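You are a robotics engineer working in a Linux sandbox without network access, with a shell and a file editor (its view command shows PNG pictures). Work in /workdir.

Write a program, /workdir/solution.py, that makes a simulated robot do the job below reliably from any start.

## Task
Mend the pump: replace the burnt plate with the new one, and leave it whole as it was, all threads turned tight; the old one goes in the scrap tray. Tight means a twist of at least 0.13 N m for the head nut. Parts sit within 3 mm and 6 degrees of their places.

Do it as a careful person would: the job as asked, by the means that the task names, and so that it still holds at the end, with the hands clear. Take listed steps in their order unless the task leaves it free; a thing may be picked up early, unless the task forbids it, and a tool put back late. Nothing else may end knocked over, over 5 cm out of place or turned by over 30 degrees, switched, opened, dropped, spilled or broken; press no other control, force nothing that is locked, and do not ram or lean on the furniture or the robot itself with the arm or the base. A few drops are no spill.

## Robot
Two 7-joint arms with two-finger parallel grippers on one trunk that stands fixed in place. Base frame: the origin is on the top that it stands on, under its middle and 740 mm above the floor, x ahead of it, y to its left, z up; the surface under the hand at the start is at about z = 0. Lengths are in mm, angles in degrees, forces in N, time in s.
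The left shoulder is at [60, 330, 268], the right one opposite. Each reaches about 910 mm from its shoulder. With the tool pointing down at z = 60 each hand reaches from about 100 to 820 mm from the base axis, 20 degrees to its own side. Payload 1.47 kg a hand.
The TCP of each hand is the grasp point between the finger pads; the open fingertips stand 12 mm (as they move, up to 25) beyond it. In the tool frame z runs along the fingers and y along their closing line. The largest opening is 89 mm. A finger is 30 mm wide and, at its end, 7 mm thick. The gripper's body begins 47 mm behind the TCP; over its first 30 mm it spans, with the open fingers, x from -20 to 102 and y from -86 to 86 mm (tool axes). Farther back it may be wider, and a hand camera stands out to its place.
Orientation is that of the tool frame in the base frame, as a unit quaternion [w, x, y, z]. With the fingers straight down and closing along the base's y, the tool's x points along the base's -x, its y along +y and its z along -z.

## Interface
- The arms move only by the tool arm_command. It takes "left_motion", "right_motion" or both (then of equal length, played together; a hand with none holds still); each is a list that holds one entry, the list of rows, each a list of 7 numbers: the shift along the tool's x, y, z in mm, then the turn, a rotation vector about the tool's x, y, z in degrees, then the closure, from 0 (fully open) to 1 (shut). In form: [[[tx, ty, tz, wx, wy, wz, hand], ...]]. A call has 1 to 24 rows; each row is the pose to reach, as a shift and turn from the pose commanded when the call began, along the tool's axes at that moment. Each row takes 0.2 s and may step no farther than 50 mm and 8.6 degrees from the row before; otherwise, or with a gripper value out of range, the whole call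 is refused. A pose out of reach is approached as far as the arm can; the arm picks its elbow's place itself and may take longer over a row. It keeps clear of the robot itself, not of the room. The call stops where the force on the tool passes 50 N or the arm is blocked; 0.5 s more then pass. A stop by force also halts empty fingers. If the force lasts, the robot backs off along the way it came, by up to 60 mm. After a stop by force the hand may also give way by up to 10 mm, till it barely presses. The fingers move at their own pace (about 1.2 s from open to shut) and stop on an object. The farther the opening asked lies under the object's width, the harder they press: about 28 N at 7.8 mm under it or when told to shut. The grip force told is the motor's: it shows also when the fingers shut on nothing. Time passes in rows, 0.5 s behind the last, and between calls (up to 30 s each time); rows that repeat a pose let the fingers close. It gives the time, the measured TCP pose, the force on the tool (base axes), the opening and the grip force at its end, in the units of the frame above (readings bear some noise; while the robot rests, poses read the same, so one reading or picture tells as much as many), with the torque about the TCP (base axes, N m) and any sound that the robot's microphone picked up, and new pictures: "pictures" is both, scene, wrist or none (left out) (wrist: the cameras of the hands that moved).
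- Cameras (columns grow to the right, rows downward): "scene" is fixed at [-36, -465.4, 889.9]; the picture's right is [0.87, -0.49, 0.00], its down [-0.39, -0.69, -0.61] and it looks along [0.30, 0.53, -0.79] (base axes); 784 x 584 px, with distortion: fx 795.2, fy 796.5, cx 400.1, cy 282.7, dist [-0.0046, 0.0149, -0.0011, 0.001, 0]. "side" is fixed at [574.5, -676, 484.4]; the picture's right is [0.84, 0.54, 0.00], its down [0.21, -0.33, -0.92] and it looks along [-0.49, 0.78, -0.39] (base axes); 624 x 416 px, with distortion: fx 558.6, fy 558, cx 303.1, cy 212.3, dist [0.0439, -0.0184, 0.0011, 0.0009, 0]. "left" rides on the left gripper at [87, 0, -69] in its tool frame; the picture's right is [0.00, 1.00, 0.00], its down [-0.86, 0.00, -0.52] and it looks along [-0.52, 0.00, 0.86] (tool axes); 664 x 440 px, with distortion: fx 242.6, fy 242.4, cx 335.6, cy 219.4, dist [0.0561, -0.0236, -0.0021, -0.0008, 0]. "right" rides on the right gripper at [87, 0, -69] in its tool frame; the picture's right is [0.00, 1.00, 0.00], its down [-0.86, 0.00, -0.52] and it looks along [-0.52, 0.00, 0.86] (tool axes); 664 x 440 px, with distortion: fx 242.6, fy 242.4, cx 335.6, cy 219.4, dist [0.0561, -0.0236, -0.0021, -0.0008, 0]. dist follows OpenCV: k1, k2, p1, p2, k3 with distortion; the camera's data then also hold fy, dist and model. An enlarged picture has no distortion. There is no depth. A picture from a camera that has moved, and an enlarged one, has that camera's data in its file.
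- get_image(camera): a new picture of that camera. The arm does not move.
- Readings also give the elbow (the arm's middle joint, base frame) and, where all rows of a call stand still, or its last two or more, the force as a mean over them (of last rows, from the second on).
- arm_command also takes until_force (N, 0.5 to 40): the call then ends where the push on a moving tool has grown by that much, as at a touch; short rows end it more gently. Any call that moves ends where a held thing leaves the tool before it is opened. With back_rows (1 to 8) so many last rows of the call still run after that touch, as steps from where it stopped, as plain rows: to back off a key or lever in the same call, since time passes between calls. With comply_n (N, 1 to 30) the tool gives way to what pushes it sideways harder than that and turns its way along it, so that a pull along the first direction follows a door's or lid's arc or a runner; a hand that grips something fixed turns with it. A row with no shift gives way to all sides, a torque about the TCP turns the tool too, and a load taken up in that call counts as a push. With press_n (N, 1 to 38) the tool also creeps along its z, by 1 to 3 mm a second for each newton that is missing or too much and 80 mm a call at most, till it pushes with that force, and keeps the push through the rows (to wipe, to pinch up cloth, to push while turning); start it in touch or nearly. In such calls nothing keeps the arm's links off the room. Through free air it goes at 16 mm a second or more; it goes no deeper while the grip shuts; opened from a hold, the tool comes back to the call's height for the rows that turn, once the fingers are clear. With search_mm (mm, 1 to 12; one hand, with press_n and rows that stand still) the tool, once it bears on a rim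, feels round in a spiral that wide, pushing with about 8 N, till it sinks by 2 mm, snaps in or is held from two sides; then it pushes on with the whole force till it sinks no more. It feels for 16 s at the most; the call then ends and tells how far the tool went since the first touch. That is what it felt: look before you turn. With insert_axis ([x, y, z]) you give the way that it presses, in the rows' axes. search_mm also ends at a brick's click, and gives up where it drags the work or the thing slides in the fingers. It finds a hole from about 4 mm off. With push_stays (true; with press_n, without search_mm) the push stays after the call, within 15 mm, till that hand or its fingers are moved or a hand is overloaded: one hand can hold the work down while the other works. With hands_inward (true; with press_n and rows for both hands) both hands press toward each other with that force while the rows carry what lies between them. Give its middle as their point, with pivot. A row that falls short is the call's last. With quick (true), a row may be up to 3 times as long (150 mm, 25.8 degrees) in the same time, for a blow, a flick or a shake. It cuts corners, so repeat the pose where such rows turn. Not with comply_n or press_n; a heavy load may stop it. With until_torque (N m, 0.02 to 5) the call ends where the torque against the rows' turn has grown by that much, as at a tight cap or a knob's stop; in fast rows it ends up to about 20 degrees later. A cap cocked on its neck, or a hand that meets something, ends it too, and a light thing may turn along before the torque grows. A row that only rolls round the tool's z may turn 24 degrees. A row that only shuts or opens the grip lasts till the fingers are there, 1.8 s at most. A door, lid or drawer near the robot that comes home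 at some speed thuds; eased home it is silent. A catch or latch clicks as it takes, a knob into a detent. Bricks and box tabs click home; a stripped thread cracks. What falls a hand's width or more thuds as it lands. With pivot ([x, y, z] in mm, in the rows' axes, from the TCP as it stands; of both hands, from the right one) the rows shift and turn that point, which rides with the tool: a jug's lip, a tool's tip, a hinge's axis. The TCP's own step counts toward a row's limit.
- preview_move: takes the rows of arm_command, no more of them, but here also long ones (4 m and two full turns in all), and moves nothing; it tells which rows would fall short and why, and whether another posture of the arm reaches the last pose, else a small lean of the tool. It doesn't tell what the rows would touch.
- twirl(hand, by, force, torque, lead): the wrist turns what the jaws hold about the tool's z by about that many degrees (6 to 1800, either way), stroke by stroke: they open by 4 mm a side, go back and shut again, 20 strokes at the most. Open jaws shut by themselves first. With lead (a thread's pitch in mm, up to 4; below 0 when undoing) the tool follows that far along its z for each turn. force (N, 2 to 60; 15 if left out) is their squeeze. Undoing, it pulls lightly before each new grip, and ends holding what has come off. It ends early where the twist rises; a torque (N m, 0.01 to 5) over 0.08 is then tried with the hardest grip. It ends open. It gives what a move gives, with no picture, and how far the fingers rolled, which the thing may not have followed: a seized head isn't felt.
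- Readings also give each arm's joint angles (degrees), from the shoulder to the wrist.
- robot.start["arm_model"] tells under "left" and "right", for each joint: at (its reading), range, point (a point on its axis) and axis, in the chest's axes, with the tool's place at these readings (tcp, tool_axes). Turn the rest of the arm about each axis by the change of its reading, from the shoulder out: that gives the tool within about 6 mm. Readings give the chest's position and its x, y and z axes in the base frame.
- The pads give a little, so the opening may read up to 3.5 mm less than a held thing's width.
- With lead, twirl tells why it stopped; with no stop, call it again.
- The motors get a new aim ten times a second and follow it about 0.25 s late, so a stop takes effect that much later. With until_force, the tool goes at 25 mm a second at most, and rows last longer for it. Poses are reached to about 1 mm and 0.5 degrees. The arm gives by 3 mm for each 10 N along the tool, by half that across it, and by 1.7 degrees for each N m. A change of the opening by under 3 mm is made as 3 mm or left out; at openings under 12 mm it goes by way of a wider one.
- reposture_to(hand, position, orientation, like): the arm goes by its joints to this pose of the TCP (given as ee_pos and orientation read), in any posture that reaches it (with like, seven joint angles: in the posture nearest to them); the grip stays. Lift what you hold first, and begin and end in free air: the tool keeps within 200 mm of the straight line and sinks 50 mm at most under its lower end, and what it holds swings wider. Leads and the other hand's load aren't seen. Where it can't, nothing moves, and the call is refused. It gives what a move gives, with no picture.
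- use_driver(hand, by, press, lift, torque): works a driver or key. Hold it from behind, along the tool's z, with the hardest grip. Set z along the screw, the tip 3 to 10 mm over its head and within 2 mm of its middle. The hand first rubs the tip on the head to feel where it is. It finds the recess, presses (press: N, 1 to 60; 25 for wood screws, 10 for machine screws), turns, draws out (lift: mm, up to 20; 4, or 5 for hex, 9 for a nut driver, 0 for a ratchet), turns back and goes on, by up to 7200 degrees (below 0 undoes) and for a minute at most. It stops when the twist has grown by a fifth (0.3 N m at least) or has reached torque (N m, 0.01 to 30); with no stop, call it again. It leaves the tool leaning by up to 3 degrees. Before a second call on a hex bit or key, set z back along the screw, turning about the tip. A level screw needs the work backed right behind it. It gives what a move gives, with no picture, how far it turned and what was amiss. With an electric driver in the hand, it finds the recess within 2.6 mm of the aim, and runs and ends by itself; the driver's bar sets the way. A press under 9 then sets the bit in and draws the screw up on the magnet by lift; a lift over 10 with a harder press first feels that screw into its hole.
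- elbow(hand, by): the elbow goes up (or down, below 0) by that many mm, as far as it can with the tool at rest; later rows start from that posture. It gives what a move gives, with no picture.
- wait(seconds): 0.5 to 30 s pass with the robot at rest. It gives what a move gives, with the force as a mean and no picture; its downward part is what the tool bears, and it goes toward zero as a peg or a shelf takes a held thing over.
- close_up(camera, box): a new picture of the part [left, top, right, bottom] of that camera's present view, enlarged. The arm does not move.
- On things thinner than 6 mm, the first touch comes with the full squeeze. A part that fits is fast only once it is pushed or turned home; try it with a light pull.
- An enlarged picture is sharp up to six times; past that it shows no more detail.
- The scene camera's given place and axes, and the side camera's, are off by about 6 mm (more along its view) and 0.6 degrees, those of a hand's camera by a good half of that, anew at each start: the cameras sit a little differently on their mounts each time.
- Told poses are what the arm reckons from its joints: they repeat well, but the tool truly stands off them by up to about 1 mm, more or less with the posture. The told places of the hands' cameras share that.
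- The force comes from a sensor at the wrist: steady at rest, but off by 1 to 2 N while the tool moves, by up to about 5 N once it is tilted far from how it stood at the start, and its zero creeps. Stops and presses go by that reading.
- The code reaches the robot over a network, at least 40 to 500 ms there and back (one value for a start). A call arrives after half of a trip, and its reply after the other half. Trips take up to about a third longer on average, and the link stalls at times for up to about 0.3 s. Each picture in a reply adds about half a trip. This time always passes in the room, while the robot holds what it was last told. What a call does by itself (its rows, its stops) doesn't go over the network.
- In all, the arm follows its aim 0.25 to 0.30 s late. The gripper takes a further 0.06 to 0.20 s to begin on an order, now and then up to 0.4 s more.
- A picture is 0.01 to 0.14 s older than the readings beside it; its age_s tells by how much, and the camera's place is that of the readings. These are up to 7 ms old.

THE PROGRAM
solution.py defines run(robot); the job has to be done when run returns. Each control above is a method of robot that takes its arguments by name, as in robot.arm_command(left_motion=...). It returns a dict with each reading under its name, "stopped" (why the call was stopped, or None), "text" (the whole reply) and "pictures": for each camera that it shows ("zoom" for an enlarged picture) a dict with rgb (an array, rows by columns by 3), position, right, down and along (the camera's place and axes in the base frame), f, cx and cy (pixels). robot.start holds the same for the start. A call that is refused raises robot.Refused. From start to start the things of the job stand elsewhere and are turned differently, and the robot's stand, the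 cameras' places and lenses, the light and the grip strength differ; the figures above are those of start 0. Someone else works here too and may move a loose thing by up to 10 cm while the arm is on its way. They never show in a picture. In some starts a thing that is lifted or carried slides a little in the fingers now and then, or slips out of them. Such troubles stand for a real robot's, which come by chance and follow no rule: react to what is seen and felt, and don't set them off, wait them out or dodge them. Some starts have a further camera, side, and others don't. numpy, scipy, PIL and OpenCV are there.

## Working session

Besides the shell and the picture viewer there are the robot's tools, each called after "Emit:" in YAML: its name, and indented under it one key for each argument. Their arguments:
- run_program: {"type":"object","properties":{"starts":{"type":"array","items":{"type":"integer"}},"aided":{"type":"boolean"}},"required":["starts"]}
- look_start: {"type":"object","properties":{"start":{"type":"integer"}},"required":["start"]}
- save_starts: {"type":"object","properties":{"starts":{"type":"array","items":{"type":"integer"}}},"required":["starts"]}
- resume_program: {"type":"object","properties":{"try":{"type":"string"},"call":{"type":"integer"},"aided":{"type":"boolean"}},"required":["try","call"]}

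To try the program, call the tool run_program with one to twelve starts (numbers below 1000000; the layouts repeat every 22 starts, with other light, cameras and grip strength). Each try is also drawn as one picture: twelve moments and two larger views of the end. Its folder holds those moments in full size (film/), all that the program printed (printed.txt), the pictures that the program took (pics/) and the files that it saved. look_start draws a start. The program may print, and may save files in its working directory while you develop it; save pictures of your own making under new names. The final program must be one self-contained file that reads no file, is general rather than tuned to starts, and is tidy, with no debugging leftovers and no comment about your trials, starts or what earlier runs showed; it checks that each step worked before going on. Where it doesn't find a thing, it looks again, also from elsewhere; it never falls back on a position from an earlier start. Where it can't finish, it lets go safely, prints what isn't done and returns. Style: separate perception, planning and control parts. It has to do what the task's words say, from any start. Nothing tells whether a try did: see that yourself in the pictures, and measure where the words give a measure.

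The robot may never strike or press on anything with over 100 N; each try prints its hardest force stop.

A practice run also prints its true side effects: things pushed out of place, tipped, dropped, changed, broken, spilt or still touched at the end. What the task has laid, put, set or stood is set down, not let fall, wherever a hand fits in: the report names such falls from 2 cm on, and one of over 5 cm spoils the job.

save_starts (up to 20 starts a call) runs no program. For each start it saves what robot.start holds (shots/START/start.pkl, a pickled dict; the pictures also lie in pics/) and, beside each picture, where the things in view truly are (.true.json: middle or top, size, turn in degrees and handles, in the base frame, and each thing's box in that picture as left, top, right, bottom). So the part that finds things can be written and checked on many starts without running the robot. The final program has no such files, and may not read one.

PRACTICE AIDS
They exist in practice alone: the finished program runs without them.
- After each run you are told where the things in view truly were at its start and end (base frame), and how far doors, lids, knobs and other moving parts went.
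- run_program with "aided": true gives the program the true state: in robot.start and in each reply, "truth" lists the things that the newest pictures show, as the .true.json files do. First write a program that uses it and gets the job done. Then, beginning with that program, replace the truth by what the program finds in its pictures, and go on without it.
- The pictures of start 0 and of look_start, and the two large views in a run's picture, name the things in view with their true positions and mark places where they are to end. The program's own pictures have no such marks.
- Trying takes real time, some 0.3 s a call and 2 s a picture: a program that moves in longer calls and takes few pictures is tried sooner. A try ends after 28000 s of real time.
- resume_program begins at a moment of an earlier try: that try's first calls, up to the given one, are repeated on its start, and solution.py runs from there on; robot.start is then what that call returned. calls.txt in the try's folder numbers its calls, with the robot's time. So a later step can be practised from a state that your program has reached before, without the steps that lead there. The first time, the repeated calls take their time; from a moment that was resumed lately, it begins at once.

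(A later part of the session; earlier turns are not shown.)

```bash
cd /workdir && cat src/2_perception.py
```

```text
# ======================================================================================================
# Perception
# ======================================================================================================

LIKENESS = 0.12       # the least score of a search that counts as a find
AGREEMENT = 0.5       # the share of a thing's edges that must be seen where its pose puts them


def colour_mask(rgb, colour):
    hue, saturation, value = cv2.split(cv2.cvtColor(np.float32(rgb) / 255, cv2.COLOR_RGB2HSV))
    hue = wrap(hue)
    if colour == 'red':
        return (hue > -25) & (hue < 12) & (saturation > 0.35)
    if colour == 'orange':
        return (hue > 5) & (hue < 27) & (saturation > 0.5)
    if colour == 'bore':
        return ((hue > 0) & (hue < 60) & (saturation > 0.5)) | (value < 0.2)
    if colour == 'blue':
        return (hue > -165) & (hue < -110) & (saturation > 0.2)
    if colour == 'grey':
        return (saturation < 0.3) & (value > 0.3)
    return value < 0.42


class View:
    """A picture from a hand's camera, with the camera's pose and the state of that hand."""

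    def __init__(self, picture, tool, opening, mounting, load=None):
        self.rgb = np.float32(picture['rgb'])
        self.tool, self.opening = tool, opening
        self.mounting = mounting      # the camera's offset from its told pose; shared by all its views
        self.focal = np.array([picture['f'], picture.get('fy', picture['f'])])
        self.centre = np.array([picture['cx'], picture['cy']])
        self.size = np.array(self.rgb.shape[1::-1])
        self.distortion = np.array(picture.get('dist', np.zeros(5)))
        self.told = frame(picture['position'])
        axes = np.column_stack([picture['right'], picture['down'], picture['along']])
        self.told[:3, :3] = Rotation.from_matrix(axes).as_matrix()
        self.covered = None if load is None else self.silhouette(load)

    def camera(self, change=0.0):
        return self.told @ step_pose(self.mounting + change)

    def project(self, points, change=0.0):
        """The pixels of points; those outside the lens's field get pixels far outside the picture."""
        local = transform(np.linalg.inv(self.camera(change)), points)
        depth = np.maximum(local[..., 2], 1e-3)
        x, y = local[..., 0] / depth, local[..., 1] / depth
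        field_limit = 1.15 * np.sum((np.maximum(self.centre, self.size - self.centre) / self.focal) ** 2)
        r2 = np.minimum(x * x + y * y, field_limit)
        k1, k2, p1, p2, k3 = self.distortion
        gain = 1 + r2 * (k1 + r2 * (k2 + r2 * k3))
        bent = np.stack([x * gain + 2 * p1 * x * y + p2 * (r2 + 2 * x * x),
                         y * gain + p1 * (r2 + 2 * y * y) + 2 * p2 * x * y], -1)
        return np.clip(bent * self.focal + self.centre, -1e4, 1e4)

    def shows(self, points):
        """Which points lie inside the picture and are hidden neither by a finger nor by the load."""
        pixels = self.project(points)
        inside = np.all((pixels > 2) & (pixels < self.size - 3), -1)
        to_tool = np.linalg.inv(self.tool)
        eye = transform(to_tool, self.camera()[:3, 3])
        ray = transform(to_tool, points) - eye
        edge = FINGER_HALF_WIDTH + 2
        past_jaw = (self.opening / 2 - 0.5 - eye[1] * np.sign(ray[..., 1])) / (np.abs(ray[..., 1]) + 1e-6)
        share = np.maximum(past_jaw, (eye[0] - edge) / np.maximum(-ray[..., 0], 1e-6))
        entry = eye + share[..., None] * ray
        hidden = (share < 1) & (entry[..., 0] > -edge) & (entry[..., 2] < fingertip_reach(self.opening) + 2)
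        if self.covered is not None:
            column, row = np.clip(pixels, 0, self.size - 1).astype(int).T
            hidden |= self.covered[row, column].T > 0
        return inside & ~hidden

    def silhouette(self, points):
        """A mask of the pixels within the outline of points."""
        hull = cv2.convexHull(np.int32(np.rint(self.project(points))))
        return cv2.fillConvexPoly(np.zeros(self.rgb.shape[:2], np.uint8), hull, 1)

    def box_round(self, points):
        """The part of the picture that holds the points, as left, top, right, bottom."""
        pixels = self.project(points)
        first = np.clip(pixels.min(0), 0, self.size - 40)
        return [int(value) for value in (*first, *np.clip(pixels.max(0), first + 40, self.size))]

    def pixel_size(self, point):
        """About how many mm a pixel spans at a point."""
        return max(transform(np.linalg.inv(self.camera()), point)[2], 50.0) / self.focal[0]

    def sample(self, image, points):
        pixels = np.float32(self.project(points))
        return cv2.remap(image, pixels[..., 0], pixels[..., 1], cv2.INTER_LINEAR,
                         borderMode=cv2.BORDER_REPLICATE)

    def smoothed(self, point, blur):
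        """The picture, blurred by so many mm at a point."""
        return cv2.GaussianBlur(self.rgb, (0, 0), max(0.5, blur / self.pixel_size(point)))


def contrast_scale(rgb):
    """Brightness on a scale where like steps mean like contrast, in dark parts as in light ones."""
    return np.log(rgb + 20.0)


def edge_directions(rgb):
    """Per pixel the direction of the edge there as a doubled angle; its length nears 1 at a clear edge."""
    gx, gy = (cv2.Sobel(contrast_scale(rgb), -1, *order, scale=1 / 8) for order in ((1, 0), (0, 1)))
    xx, yy, xy = (gx * gx).sum(2), (gy * gy).sum(2), (gx * gy).sum(2)
    return np.dstack([xx - yy, 2 * xy]) / (xx + yy + 0.07 ** 2)[..., None]


def search(views, shape, around, reach, yaws, cell, avoid=()):
    """Slides a shape's edges and colours over the views, in the plane of the pose `around`.

    It tries shifts up to reach (x, y) and the given turns, except near the poses in avoid, and returns
    the best pose with its score from 0 to 1.
    """
    border = math.ceil((np.linalg.norm(shape.edges[:, :2], axis=1).max() + 2) / cell)
    steps = np.ceil(np.divide(reach, cell)).astype(int)
    xs, ys = (np.arange(-n - border, n + border + 1) * cell for n in steps)
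    plane = np.dstack([*np.meshgrid(xs, ys), np.zeros((len(ys), len(xs)))])
    images = [view.smoothed(around[:3, 3], 0.4 * cell) for view in views]

    def top_view(z, feature):
        points = transform(around, plane + [0, 0, z])
        seen = [view.shows(points)[..., None] for view in views]
        maps = [feature(view.sample(image, points)) for view, image in zip(views, images)]
        return np.float32(sum(m * s for m, s in zip(maps, seen)) / np.maximum(sum(seen), 1))

    def correlate(image, points, weights):
        kernel = np.zeros((2 * border + 1, 2 * border + 1, weights.shape[1]), np.float32)
        column, row = (np.rint(points[:, :2] / cell).astype(int) + border).T
        np.add.at(kernel, (row, column), weights)
        return cv2.matchTemplate(image, kernel, cv2.TM_CCORR)

    edges = shape.edges[shape.edges[:, 5] != NEAR_SIDE]
    layers = {z: top_view(z, edge_directions) for z in np.unique(edges[:, 2])}
    colours = {name: top_view(points[0, 2], lambda rgb, name=name: colour_mask(rgb, name)[..., None])
               for name, points in shape.patches.items()}
    shifts = plane[border:-border, border:-border]
    allowed = np.ones(shifts.shape[:2], bool)
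    for pose in avoid:
        allowed &= np.linalg.norm(transform(around, shifts)[..., :2] - pose[:2, 3], axis=2) > shape.radius / 2

    best_pose, best_score = around, 0.0
    for yaw in yaws:
        turn = frame(yaw=yaw)
        score = np.zeros(allowed.shape, np.float32)
        for z, image in layers.items():
            rows = edges[edges[:, 2] == z]
            angle = 2 * (np.arctan2(rows[:, 4], rows[:, 3]) + math.radians(yaw))
            score += correlate(image, transform(turn, rows[:, :3]), np.c_[np.cos(angle), np.sin(angle)])
        score *= allowed / len(edges)
        for name, image in colours.items():
            points = shape.patches[name]
            share = correlate(image, transform(turn, points), np.ones((len(points), 1))) / len(points)
            score *= np.clip(share / 0.7, 0.02, 1.0)
        peak = np.unravel_index(score.argmax(), score.shape)
        if score[peak] > best_score:
            best_pose, best_score = around @ frame(shifts[peak], yaw), float(score[peak])
    return best_pose, best_score


def measure_edges(view, shape, pose, window):
    """Looks for a shape's edges up to `window` mm to either side of where a pose puts them.

    Returns the edge points in view, the pixels found for them, the vectors that turn a pixel error into
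    mm across the edge, and whether each edge is a clear one.
    """
    points = transform(pose, shape.edges[:, :3])
    normals = shape.edges[:, 3:5] @ pose[:3, :2].T
    sight = view.camera()[:3, 3] - points
    facing = np.sum(normals * sight, 1) / np.linalg.norm(sight, axis=1)
    side = shape.edges[:, 5]
    keep = view.shows(points) & ((side == ANY_SIDE) | (side * facing > np.where(side == FAR_SIDE, 0.0, 0.1)))
    if not keep.any():
        return np.zeros((0, 3)), np.zeros((0, 2)), np.zeros((0, 2)), np.zeros(0, bool)
    points, normals = points[keep], normals[keep]
    tangents = np.cross(pose[:3, 2], normals)
    offsets = np.linspace(-1.0, 1.0, 41) * window
    probes = points[:, None] + offsets[:, None] * normals[:, None]
    image = contrast_scale(view.smoothed(points.mean(0), 0.15))
    profiles = sum(view.sample(image, probes + along * tangents[:, None]) for along in (-0.4, 0.0, 0.4)) / 3
    slope = np.linalg.norm(np.gradient(profiles, offsets, axis=1), axis=2)
    peak = (slope * np.exp(-0.7 * (offsets / window) ** 2)).argmax(1)
    rows = np.arange(len(points))
    blur = max(0.3, view.pixel_size(points.mean(0)))
    clear = (slope[rows, peak] * blur > 0.025) & (np.abs(offsets[peak]) < 0.9 * window)
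    pixels = view.project(points)
    across = (view.project(points + 0.1 * tangents) - pixels)[:, ::-1] * [1, -1]
    across /= np.sum(across * (view.project(points + normals) - pixels), 1)[:, None]
    return shape.edges[keep, :3], view.project(probes[rows, peak]), across, clear


def refine(view, shape, start, slack, prior=None):
    """Fits a shape's pose to its edges in a view; returns the pose and the share of edges that agree.

    slack says how far each of the pose's six freedoms is expected to differ from prior.
    """
    prior = start if prior is None else prior
    state, stiffness = step_between(prior, start), np.array(slack, float) ** -2

    def errors(step):
        return np.sum((view.project(transform(prior @ step_pose(step), points)) - pixels) * across, 1)

    for window in (2.0, 1.5, 1.0, 0.7, 1.5):
        points, pixels, across, clear = measure_edges(view, shape, prior @ step_pose(state), window)
        if clear.sum() < 20:
            return start, 0.0
        for _ in range(3):
            error = errors(state)
            jacobian = np.column_stack([(errors(state + 0.01 * unit) - error) / 0.01 for unit in np.eye(6)])
            weight = clear / (1 + (error / (0.15 * window)) ** 2) * 1500 / len(error)
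            normal = jacobian.T @ (weight[:, None] * jacobian) + np.diag(stiffness)
            state -= np.linalg.solve(normal, jacobian.T @ (weight * error) + stiffness * state)
    return prior @ step_pose(state), float(np.mean(clear & (np.abs(errors(state)) < 0.4)))


def turns(shape, span, step):
    """The turns to try, within span to either side; a round top needs none."""
    return [0.0] if shape is NUT else np.arange(-span, span + 0.1, step)


def find_resting(view, shape, expected, depth_doubt):
    """Finds a thing that stands upright near the expected pose, in a close view.

    depth_doubt says how far the camera may be out along its view. Returns the pose, or None.
    """
    lifts = np.arange(-(depth_doubt // 3), depth_doubt // 3 + 1) * 3.0
    cell = 0.5 if shape is NUT else 1.0
    start, _ = max((search([view], shape, raised(expected, lift), (20, 20), turns(shape, 8, 2), cell)
                    for lift in lifts), key=lambda result: result[1])
    pose, agreement = refine(view, shape, start, (5, 5, 1.5, 0.5, 0.5, 0.01 if shape is NUT else 3))
    return pose if agreement > AGREEMENT else None


def settle(view, shape, pose, height):
    """Slides a pose along the line of sight till it stands upright at a known height."""
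    top = transform(pose, [0.0, 0.0, shape.edges[:, 2].mean()])
    sight = top - view.camera()[:3, 3]
    position = top + sight * (height + shape.edges[:, 2].mean() - top[2]) / sight[2]
    return frame((*position[:2], height), yaw_of(pose))


def find_held(view, shape, expected):
    """Finds a part that sits between the jaws about at the expected pose. Returns the pose, or None."""
    grip = frame((0.0, 0.0, shape.tip_height + 4))
    cell = 0.5 if shape is NUT else 0.8
    guesses = [expected @ grip @ frame((0, 0, lift), pitch=pitch) @ np.linalg.inv(grip)
               for lift in (0, 2.5, -2.5, -5, -7.5) for pitch in ((0,) if shape is NUT else (0, -4, 4, -8, 8))]
    found = sorted((search([view], shape, guess, (14, 3), [0.0], cell) for guess in guesses),
                   key=lambda result: -result[1])
    slack = (8, 1, 4, 0.5, 3, 0.01) if shape is NUT else (8, 2, 4, 1, 5, 1)
    pose, agreement = max((refine(view, shape, start, slack, expected) for start, _ in found[:3]),
                          key=lambda result: result[1])
    return pose if agreement > AGREEMENT else None


def calibrate(views, sightings):
    """Corrects a camera's mounting so that its sightings of the pump, from several sides, agree.

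    Returns the pump's pose.
    """
    corners = np.c_[STUDS, np.full(len(STUDS), NUT_SEAT + NUT.height)]
    pixels = [view.project(transform(pose, corners)) for view, pose in zip(views, sightings)]
    sizes = [view.pixel_size(transform(pose, corners).mean(0)) for view, pose in zip(views, sightings)]

    def errors(state):
        points = transform(frame((*state[:2], 0.0), state[2]), corners)
        misfit = [(view.project(points, state[3:]) - seen).ravel() * size / 0.3
                  for view, seen, size in zip(views, pixels, sizes)]
        return np.concatenate(misfit + [state[3:6] / 5.0, state[6:] / 0.5])

    state = least_squares(errors, np.r_[sightings[0][:2, 3], yaw_of(sightings[0]), np.zeros(6)]).x
    views[0].mounting += state[3:]
    return frame((*state[:2], 0.0), state[2])


def calibrate_depth(view, sighting, height):
    """Corrects a camera's mounting along its view, by a thing that rests at a known height."""
    view.mounting[2] += (height - sighting[2, 3]) / view.camera()[2, 2]


MAP_CELL = 5.0
MAP_X, MAP_Y = np.arange(-150.0, 651.0, MAP_CELL), np.arange(-900.0, 901.0, MAP_CELL)
MAP_POINTS = np.dstack([*np.meshgrid(MAP_X, MAP_Y, indexing='ij'), np.zeros((len(MAP_X), len(MAP_Y)))])
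LOWEST_CLUTTER, TALLEST_CLUTTER = 60.0, 280.0


def map_cells(points):
    """The indices into a map for points."""
    cells = np.rint((points[..., :2] - [MAP_X[0], MAP_Y[0]]) / MAP_CELL).astype(int)
    return np.clip(cells[..., 0], 0, len(MAP_X) - 1), np.clip(cells[..., 1], 0, len(MAP_Y) - 1)


def map_disc(centre, radius):
    return np.linalg.norm(MAP_POINTS[..., :2] - centre, axis=2) <= radius


def round_kernel(radius):
    return cv2.getStructuringElement(cv2.MORPH_ELLIPSE, (2 * round(radius) + 1,) * 2)


def bare_top_masks(views):
    """For each view of one camera, the pixels that have the colour of the top between the arms."""
    tints = []
    for view in views:
        red, green, blue = cv2.split(np.log(cv2.GaussianBlur(view.rgb, (0, 0), 1.0) + 5))
        tints.append(np.dstack([red - green - 0.3 * (green - blue), green - blue, green]))
    points = lattice((120, 400), (-330, 330), (0, 0), 15.0)[None]
    usual = np.median(np.vstack([view.sample(tint, points)[view.shows(points)]
                                 for view, tint in zip(views, tints)]), 0)
    return [np.uint8(np.all((tint - usual > [-0.09, -0.17, -0.9]) & (tint - usual < [0.09, 0.3, 0.75]), 2))
            for tint in tints]


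def clutter_heights(views_by_camera, things):
    """A map of how high all that is not one of the things may stand. Lines of sight to the top carve it."""
    heights = np.full(MAP_POINTS.shape[:2], TALLEST_CLUTTER, np.float32)
    for views in views_by_camera:
        for view, mask in zip(views, bare_top_masks(views)):
            for thing in things:
                mask |= cv2.dilate(view.silhouette(transform(thing.pose, thing.shape.outline)), round_kernel(7))
            mask = cv2.morphologyEx(mask, cv2.MORPH_OPEN, round_kernel(7))
            for level in np.arange(0.0, TALLEST_CLUTTER, 20.0):
                points = MAP_POINTS + [0.0, 0.0, level]
                heights[view.shows(points) & (view.sample(mask, points) > 0) & (heights > level)] = level
    for centre in [MAST[0][0], *BASES.values()]:
        heights[map_disc(centre, 100.0)] = 0.0
    heights = cv2.morphologyEx(heights, cv2.MORPH_OPEN, round_kernel(1))
    heights = cv2.morphologyEx(heights, cv2.MORPH_CLOSE, round_kernel(4))
    return np.where(heights > 0, np.maximum(heights, LOWEST_CLUTTER), heights)
```

```bash
cd /workdir && cat src/3_planning.py
```

```text
# ======================================================================================================
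# Planning
# ======================================================================================================

GAP_LEVEL = 10.0      # the spacing of the heights at which gaps are tabulated
RELAY_COST = 9.0      # of setting a part down on the way and gripping it anew
DRAG_COST = 4.0
OTHER_HAND_COST = 3.0
MOST_TWIST = 150.0
REST_ANGLE = 120.0
FEELING_STEPS = [(radius * math.cos(angle), radius * math.sin(angle)) for radius in (1.1, 2.2)
                 for angle in np.radians(range(0, 360, 60))]


def tool_pose(position, heading, pitch=0.0):
    """The pose of a tool that points down, with its camera toward the heading."""
    return frame(position, heading, pitch) @ POINTING_DOWN


def other_side(side):
    return 'left' if side == 'right' else 'right'


def azimuth(side, position):
    return math.degrees(math.atan2(position[1] - BASES[side][1], position[0] - BASES[side][0]))


def twist_of(side, tool):
    """How far a tool is turned from facing away from its arm's base."""
    return wrap(yaw_of(tool) - azimuth(side, tool[:3, 3]))


def pitch_of(tool):
    return -math.degrees(math.asin(tool[2, 0]))


def twisted(side, position, twist):
    return tool_pose(position, azimuth(side, position) + twist)


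def around_base(side, angle, radius):
    """The point at an angle from straight ahead, counted to the arm's own side."""
    return BASES[side] + radius * np.array([math.cos(math.radians(angle)), OUTWARD[side] * math.sin(math.radians(angle))])


def rest_pose(side):
    """Where an idle hand waits: high up and out to its own side."""
    return twisted(side, (*around_base(side, REST_ANGLE, 380.0), 420.0), 0.0)


def reach_cost(side, tool):
    """Grows as an arm has to stretch or to fold for a pose."""
    wrist = tool[:3, 3] - WRIST_LENGTH * tool[:3, 2]
    span = math.hypot(math.dist(wrist[:2], BASES[side]) - WRIST_OFFSET, wrist[2] - SHOULDER_HEIGHT)
    if not 115.0 < span < 625.0:
        return math.inf
    return max(0.0, span - 560.0) / 15 + max(0.0, 150.0 - span) / 10


def grip_at(shape, spot, heading, pitch):
    """The tool's pose in a part's frame, with the middle of the fingertips over a spot."""
    height = shape.tip_height + FINGER_HALF_WIDTH * abs(math.sin(math.radians(pitch)))
    return tool_pose((*spot, height), heading, pitch) @ frame((0.0, 0.0, -fingertip_reach(shape.width)))


def grip_on(shape, yaw=0.0, pitch=0.0, offset=0.0):
    """A grip across a part's middle. A pitched finger meets it with its lower corner."""
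    return frame(yaw=yaw) @ grip_at(shape, (offset - 0.3 * pitch, 0.0), 0.0, pitch)


def grips(shape):
    """The ways to grip a part for lifting, each with its cost, the cheapest first."""
    pitches = (0, 6, -6, 12, -12, 20, -20, 30, -30)
    offsets = sorted({share * shape.play for share in (-1.0, -0.5, 0.0, 0.5, 1.0)})
    options = [(grip_on(shape, yaw, pitch, offset), abs(pitch) / 4 + abs(offset) / 5)
               for yaw, pitch, offset in product(np.arange(0.0, 360.0, shape.period), pitches, offsets)]
    return sorted(options, key=lambda option: option[1])


def by_the_lug(shape):
    return replace(shape, width=25.0, tip_height=1.8)


def lug_grips(shape):
    """The ways to grip a part by a corner lug, which serves to drag it only; each with its cost."""
    options = []
    for stud, facing, lean in product(STUDS, (1, -1), (0, 6, 12, -6, -12, -20, -30)):
        outward, angle = np.sign(stud[1]), math.radians(lean)
        beside_body = 28.0 + FINGER_HALF_WIDTH * math.cos(angle) + 9.0 * max(0.0, -math.tan(angle))
        grip = grip_at(by_the_lug(shape), (stud[0], outward * beside_body), 90.0 * outward * facing, lean * facing)
        options.append((grip, abs(lean) / 10))
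    return options


def cheapest(options):
    """Of (cost, choice) pairs the one that costs least; (inf, None) if none is possible."""
    return min([(math.inf, None), *options], key=lambda option: option[0])


class Space:
    """The room that one hand has between the clutter, the things and the robot itself.

    The hand may come close to the hosts, since its grips are made for working on them.
    """

    def __init__(self, side, clutter, things, hosts=(), failures=()):
        self.side, self.failures = side, failures
        obstacles, everything = clutter.copy(), clutter.copy()
        for thing in things:
            local = np.abs(transform(np.linalg.inv(upright(thing.pose)), MAP_POINTS))
            for x, y, height in thing.shape.blocks:
                inside = ((abs(local[..., 0] - np.mean(x)) <= np.ptp(x) / 2 + 2)
                          & (abs(local[..., 1] - np.mean(y)) <= np.ptp(y) / 2 + 2))
                for heights in [everything] if thing in hosts else [everything, obstacles]:
                    heights[inside] = np.maximum(heights[inside], thing.pose[2, 3] + height)
        idle_shoulder = around_base(other_side(side), REST_ANGLE - 90.0, 70.0)
        for centre, radius, top in MAST + [(base, 58.0, 600.0) for base in BASES.values()] \
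                + [(idle_shoulder, 48.0, 390.0)]:
            obstacles[map_disc(centre, radius)] = top
        self.cover = cv2.dilate(everything, round_kernel(3))
        self.gaps = np.stack([cv2.distanceTransform(np.uint8(obstacles <= level), cv2.DIST_L2, 5) * MAP_CELL
                              for level in np.arange(0.0, 400.0, GAP_LEVEL)])

    def gap(self, points):
        """How far the points, along their last axis but one, stay aside of whatever is as high as they."""
        levels = np.clip((points[..., 2] - 4) // GAP_LEVEL, 0, len(self.gaps) - 1).astype(int)
        return self.gaps[(levels, *map_cells(points))].min(-1)

    def lift_needed(self, points):
        """How far the points have to rise to pass over all that is under them."""
        return max(0.0, float(np.max(self.cover[map_cells(points)] + 20.0 - points[:, 2])))

    def strain(self, tool, body):
        """The cost of a pose for the arm's reach and for the closeness of the body's points to anything."""
        gap = self.gap(transform(tool, body))
        return reach_cost(self.side, tool) + (max(0.0, 30.0 - gap) / 10) ** 2 if gap > MAP_CELL else math.inf

    def hover(self, shape, pose, grip):
        """The pose over a grip from which the part is seen whole and to which it is lifted clear."""
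        points = np.vstack([transform(pose, shape.underside), transform(pose @ grip, gripper_points(shape.opening))])
        return raised(pose @ grip, max(55.0, 1.45 * shape.radius, self.lift_needed(points)))

    def cost(self, shape, pose, grip):
        """Of taking up or setting down a part at a pose with a grip."""
        tool = pose @ grip
        twist = abs(twist_of(self.side, tool))
        if twist > MOST_TWIST or math.isinf(reach_cost(self.side, tool)):
            return math.inf
        cost = (twist / 100) ** 2 + self.strain(tool, gripper_points(shape.opening))
        cost += 6.0 * sum(distance(tool, failed) < 20 and np.abs(tool - failed)[:3, :3].max() < 0.15
                          for failed in self.failures)
        return cost if math.isinf(cost) else cost + reach_cost(self.side, self.hover(shape, pose, grip)) / 2

    def route(self, start, twist, goal, body):
        """Poses that lead the body over all things to goal, bowed forward round the robot where needed."""
        turn = twist_of(self.side, goal) - twist
        best_cost, best_poses = math.inf, None
        for bow in (0.0, 40.0, 80.0, 130.0, 180.0):
            count = math.ceil(max((distance(start, goal) + bow) / 20, abs(turn) / 7, 1))
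            poses = []
            for share in np.linspace(0.0, 1.0, count + 1):
                position = start[:3, 3] + share * (goal[:3, 3] - start[:3, 3])
                position[0] += bow * math.sin(math.pi * share)
                poses.append(tool_pose(position, azimuth(self.side, position) + twist + share * turn,
                                       pitch_of(start) + share * (pitch_of(goal) - pitch_of(start))))
            needed = np.array([pose[2, 3] + self.lift_needed(transform(pose, body)) for pose in poses])
            needed[1:-1] = np.max([needed[:-2], needed[1:-1], needed[2:]], 0)
            heights = np.minimum(np.maximum.accumulate(needed), np.maximum.accumulate(needed[::-1])[::-1])
            poses = [raised(pose, height - pose[2, 3]) for pose, height in zip(poses, heights)]
            cost = bow / 40 + sum(min(self.strain(pose, body), 40.0) for pose in poses) / 4
            if cost < best_cost:
                best_cost, best_poses = cost, poses
        return best_poses + [goal]


@dataclass
class Site:
    """Where a part is or may go."""
    poses: list                   # each with its cost
    hosts: list = ()
    sides: tuple = ('left', 'right')
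    most_pitch: float = 35.0


class Planner:
    """Keeps what is known of the work place, and chooses hands, grips and places."""

    def __init__(self):
        self.clutter = np.full(MAP_POINTS.shape[:2], TALLEST_CLUTTER, np.float32)
        self.things = []
        self.pump = None
        self.main_side = None
        self.failures = {side: [] for side in BASES}      # the tool poses at which a try went wrong

    def space(self, side, without=None, hosts=()):
        things = [thing for thing in self.things if thing is not without]
        return Space(side, self.clutter, things, hosts, self.failures[side])

    def choose_main_side(self):
        """Gives the work on the pump to the arm that is the more at ease over all four nuts."""
        def worst(side):
            space = Space(side, np.zeros_like(self.clutter), [])
            return max(min(space.cost(NUT, self.pump.pose @ frame((*stud, NUT_SEAT)), grip_on(NUT, yaw))
                           for yaw in range(0, 360, 30)) for stud in STUDS)
        self.main_side = min(BASES, key=worst)

    def pump_site(self, part, poses):
        return Site([(pose, 0.0) for pose in poses], [thing for thing in self.things if thing.fitted],
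                    (self.main_side,), 3.0 if part.shape is NUT else 13.0)

    def site_of(self, part):
        return self.pump_site(part, [part.pose]) if part.fitted else Site([(part.pose, 0.0)])

    def seat_site(self, part):
        """A nut goes on in any turn and a plate either way round; the rest goes back as it was."""
        yaws = range(0, 360, 30) if part.shape is NUT else (0, 180) if part.shape is NEW_PLATE else (0,)
        return self.pump_site(part, [part.seat @ frame(yaw=yaw) for yaw in yaws])

    def tray_site(self, part, tray):
        poses = []
        for x, y, yaw, flip in product((0, 12, -12), (0, 10, -10), (0, 12, -12, 90), (0, 180)):
            pose = frame((x, y, TRAY_FLOOR), yaw + flip)
            margin = np.min(TRAY_INSIDE - np.abs(transform(pose, part.shape.underside)[:, :2]))
            if margin > 5.0:
                poses.append((tray.pose @ pose, max(0.0, 18.0 - margin) / 5))
        return Site(poses, [tray])

    def rater(self, side, part, site):
        """A function that gives, for a grip, the lowest cost at a site and the part's pose for it."""
        space = self.space(side, part, site.hosts)
        return lambda grip: cheapest(
            (extra + space.cost(part.shape, pose, grip), pose) for pose, extra in site.poses
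            if side in site.sides and 180.0 - tilt_of(pose @ grip) <= site.most_pitch)

    def grasp(self, part, goal):
        """The cost of taking a part up for a goal, and the side and grip. No goal means to set it aside."""
        best = cheapest([])
        source = self.site_of(part)
        relay = goal and RELAY_COST + self.fresh_cost(part, goal)
        for side in source.sides:
            at_source, at_goal = self.rater(side, part, source), goal and self.rater(side, part, goal)
            for grip, cost in grips(part.shape):
                cost += at_source(grip)[0] + OTHER_HAND_COST * (side != self.main_side)
                if goal and cost < best[0]:
                    cost += min(at_goal(grip)[0], relay)
                best = cheapest([best, (cost, (side, grip))])
        return best

    def onward_grips(self, part, goal):
        """The best grips that bring a part to a goal, as cost, side and grip."""
        options = []
        for side in goal.sides:
            rate = self.rater(side, part, goal)
            options += [(cost + rate(grip)[0] + OTHER_HAND_COST * (side != self.main_side), side, grip)
                        for grip, cost in grips(part.shape)]
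        return sorted((option for option in options if math.isfinite(option[0])), key=lambda option: option[0])[:12]

    def fresh_cost(self, part, goal):
        return min((option[0] for option in self.onward_grips(part, goal)), default=math.inf)

    def placing(self, side, part, grip, goal):
        """The pose at the goal to which a held part is best brought without a new grip, or None."""
        cost, pose = self.rater(side, part, goal)(grip)
        return pose if cost < RELAY_COST + self.fresh_cost(part, goal) else None

    def onward_rater(self, part, goal):
        """A function that gives the cost of taking a part on to a goal from a pose on the top."""
        spaces = {side: self.space(side, part) for side in BASES}
        onward = self.onward_grips(part, goal) if goal else []
        return lambda pose: min((cost + spaces[side].cost(part.shape, pose, grip) for cost, side, grip in onward),
                                default=0.0)

    def parking(self, side, part, grip, goal):
        """A free spot for a held part: near the pump, in front of the robot and handy for the next step."""
        space, onward = self.space(side, part), self.onward_rater(part, goal)
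        spots = lattice((-300, 300), (-420, 420), (0, 0), 15.0) + self.pump.pose[:3, 3]
        costs = np.linalg.norm(spots - self.pump.pose[:3, 3], axis=1) / 70 + np.maximum(160 - spots[:, 0], 0) / 30
        options = []
        for yaw in range(0, 360, 30):
            gaps = space.gap(spots[:, None] + transform(frame(yaw=yaw), part.shape.underside))
            totals = costs + (np.maximum(35 - gaps, 0) / 8) ** 2
            options += [(cost, spot, yaw) for cost, spot in zip(totals[gaps > 15], spots[gaps > 15])]
        best = cheapest([])
        for cost, spot, yaw in sorted(options, key=lambda option: option[0]):
            if cost >= best[0]:
                break
            pose = frame(spot, yaw)
            cost += space.cost(part.shape, pose, grip)
            if cost < best[0]:
                best = cheapest([best, (cost + onward(pose), pose)])
        return best[1]

    def drag(self, part, goal):
        """The cost of dragging a part out of a tight place by a lug, and the grip and the end pose."""
        if part.fitted or part.shape is NUT:
            return cheapest([])
        space, onward = self.space(self.main_side, part), self.onward_rater(part, goal)
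        shape = by_the_lug(part.shape)
        holds = sorted(((cost + space.cost(shape, part.pose, grip), grip) for grip, cost in lug_grips(shape)),
                       key=lambda option: option[0])[:6]
        body = gripper_points(shape.opening)
        best = cheapest([])
        for length, direction in product((50, 80, 110, 140, 180), np.radians(range(0, 360, 15))):
            shift = length * np.array([math.cos(direction), math.sin(direction), 0.0])
            path = [frame(share * shift) @ part.pose for share in np.linspace(0.0, 1.0, length // 10 + 1)]
            crowding = [np.maximum(12 - space.gap(transform(pose, shape.underside)[:, None]), 0).sum() for pose in path]
            cost = DRAG_COST + length / 80 + (max(crowding) - crowding[0] + crowding[-1]) / 10
            if cost < best[0]:
                cost += onward(path[-1])
            for hold_cost, grip in holds:
                if cost + hold_cost < best[0] and abs(twist_of(self.main_side, path[-1] @ grip)) < MOST_TWIST:
                    strain = max(space.strain(pose @ grip, body) for pose in path[1:])
                    best = cheapest([best, (cost + hold_cost + strain / 2, (grip, path[-1]))])
        return best

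    def stand_ins(self, part):
        """Things that keep free the way along which a part must be dragged once the pump is bare, if it must."""
        bare = copy.copy(self)
        bare.things = [thing for thing in self.things if thing is self.pump or not thing.fitted]
        goal = bare.seat_site(part)
        cost, drag = bare.drag(part, goal)
        if cost >= bare.grasp(part, goal)[0]:
            return []
        return [Thing('way', part.shape, pose) for pose in (drag[1], (drag[1] + part.pose) / 2)]

    def sweeps(self, nut):
        """The ranges of twist through which the hand may turn a nut on its stud, the widest first."""
        space = self.space(self.main_side, nut, self.pump_site(nut, []).hosts)
        position = (nut.seat @ grip_on(NUT))[:3, 3]
        strain = {twist: space.strain(twisted(self.main_side, position, twist), gripper_points(NUT.opening))
                  for twist in range(-120, 121, 10)}
        options = []
        for span in (240, 180, 120, 60):
            for low in range(-120, 121 - span, 10):
                worst = max(strain[twist] for twist in range(low, low + span + 1, 10))
                options.append((worst + abs(low + span / 2) / 50 - span / 30, low, low + span))
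        return [(low, high) for cost, low, high in sorted(options) if math.isfinite(cost)]
```

```bash
cd /workdir && cat src/4_control.py
```

```text
# ======================================================================================================
# Control
# ======================================================================================================

MOST_ROWS = 24
SQUEEZE = 9.0         # how far under a part's width the jaws are told to close


class Setback(Exception):
    """A step did not work out; it may be tried again."""


class Hand:
    """One arm with its gripper and camera."""

    def __init__(self, robot, side):
        self.robot, self.side = robot, side
        self.readings = robot.start
        self.opening = FULL_OPENING       # as last asked
        self.load = None                  # the part between the jaws
        self.grip = None                  # the tool's pose in that part's frame
        self.mounting = np.zeros(6)
        self.calibrated = False
        self.lens = View(robot.start['pictures'][side], self.pose, self.opening, self.mounting)

    def read(self, name):
        return self.readings[f'{self.side}_{name}']

    @property
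    def pose(self):
        pose = frame(self.read('ee_pos'))
        pose[:3, :3] = Rotation.from_quat(np.roll(self.read('orientation'), -1)).as_matrix()
        return pose

    @property
    def twist(self):
        """Like twist_of, but counted the way round in which the wrist is wound."""
        wound = OUTWARD[self.side] * self.read('joint angles')[6]
        return wound + wrap(twist_of(self.side, self.pose) - wound)

    @property
    def load_pose(self):
        return self.pose @ np.linalg.inv(self.grip)

    @property
    def body(self):
        """Points that fill the hand and the underside of its load, in the tool frame."""
        if self.load is None:
            return gripper_points(self.opening)
        return np.vstack([gripper_points(self.load.shape.width),
                          transform(np.linalg.inv(self.grip), self.load.shape.underside)])

    def holds(self, shape):
        return -4.0 < self.read('width') - shape.width < 4.0

    def motion(self, steps):
        """The argument for steps; a step's seventh number, where it has one, is a new opening."""
        rows = []
        for step in steps:
            self.opening = step[6] if len(step) > 6 else self.opening
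            rows.append([float(value) for value in (*step[:6], 1.0 - self.opening / FULL_OPENING)])
        return {f'{self.side}_motion': [rows]}

    def play(self, steps, **options):
        """Runs steps from the present pose; returns whether they were stopped."""
        self.readings = self.robot.arm_command(**self.motion(steps), **options)
        return bool(self.readings['stopped'])

    def set_opening(self, opening):
        self.play([[0, 0, 0, 0, 0, 0, opening]])

    def follow(self, poses, stride=30.0, **options):
        """Moves through poses in rows of at most stride mm; returns whether it was stopped."""
        poses = list(poses)
        while poses:
            start = last = self.pose
            steps = []
            while poses and len(steps) < MOST_ROWS:
                step = step_between(last, poses[0])
                count = math.ceil(max(np.linalg.norm(step[:3]) / stride, np.linalg.norm(step[3:]) / 8.0))
                last = poses.pop(0) if count <= 1 else last @ step_pose(step / count)
                steps.append(step_between(start, last))
            if self.play(steps, **options):
                return True
            miss = step_between(self.pose, last)
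            if np.linalg.norm(miss[:3]) > 7.0 or np.linalg.norm(miss[3:]) > 4.0:
                raise Setback('the arm fell short of a pose')
        return False

    def travel(self, route):
        """Follows a route through free air, and keeps the elbow up."""
        for first in range(0, len(route), 20):
            if self.follow(route[first:first + 20]):
                raise Setback('the arm was stopped on its way')
            self.readings = self.robot.elbow(hand=self.side, by=300)

    def reaches(self, poses):
        reply = self.robot.preview_move(**self.motion([step_between(self.pose, pose) for pose in poses]))
        return 'fall short' not in reply['text']

    def ease_to(self, goal, force=8.0):
        """Moves with care; returns whether it got there without a touch."""
        return not self.follow([goal], 10.0, until_force=force)

    def creep_to(self, goal, force=4.0):
        """Like ease_to, but so slowly that a touch is a gentle one."""
        return not self.follow([goal], 1.5, until_force=force)

    def roll(self, angle, rate=24.0, lead=0.0, **options):
        """Turns about the tool's axis, clockwise from above, and sinks by lead for each whole turn."""
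        angles = np.linspace(0.0, angle, math.ceil(abs(angle) / rate) + 1)[1:]
        return self.play([[0, 0, lead * turned / 360, 0, 0, wrap(turned)] for turned in angles], **options)

    def is_held_down(self, slack_force):
        """Pulls lightly on what the jaws hold; tells whether it resists, and then takes the pull off."""
        start = self.pose
        self.play([[0, 0, -1.5, 0, 0, 0]] * 2)
        resists = self.read('force')[2] < slack_force - 1.5 or not self.creep_to(raised(start, 5.0))
        self.follow([start])
        return resists

    def view(self, picture):
        load = self.load and transform(self.load_pose, self.load.shape.outline)
        return View(picture, self.pose, self.read('width'), self.mounting, load)

    def look(self):
        return self.view(self.robot.get_image(camera=self.side)['pictures'][self.side])

    def close_up(self, points):
        """An enlarged view of the place where the points are."""
        box = self.lens.box_round(transform(self.lens.tool @ np.linalg.inv(self.pose), points))
        return self.view(self.robot.close_up(camera=self.side, box=box)['pictures']['zoom'])
```

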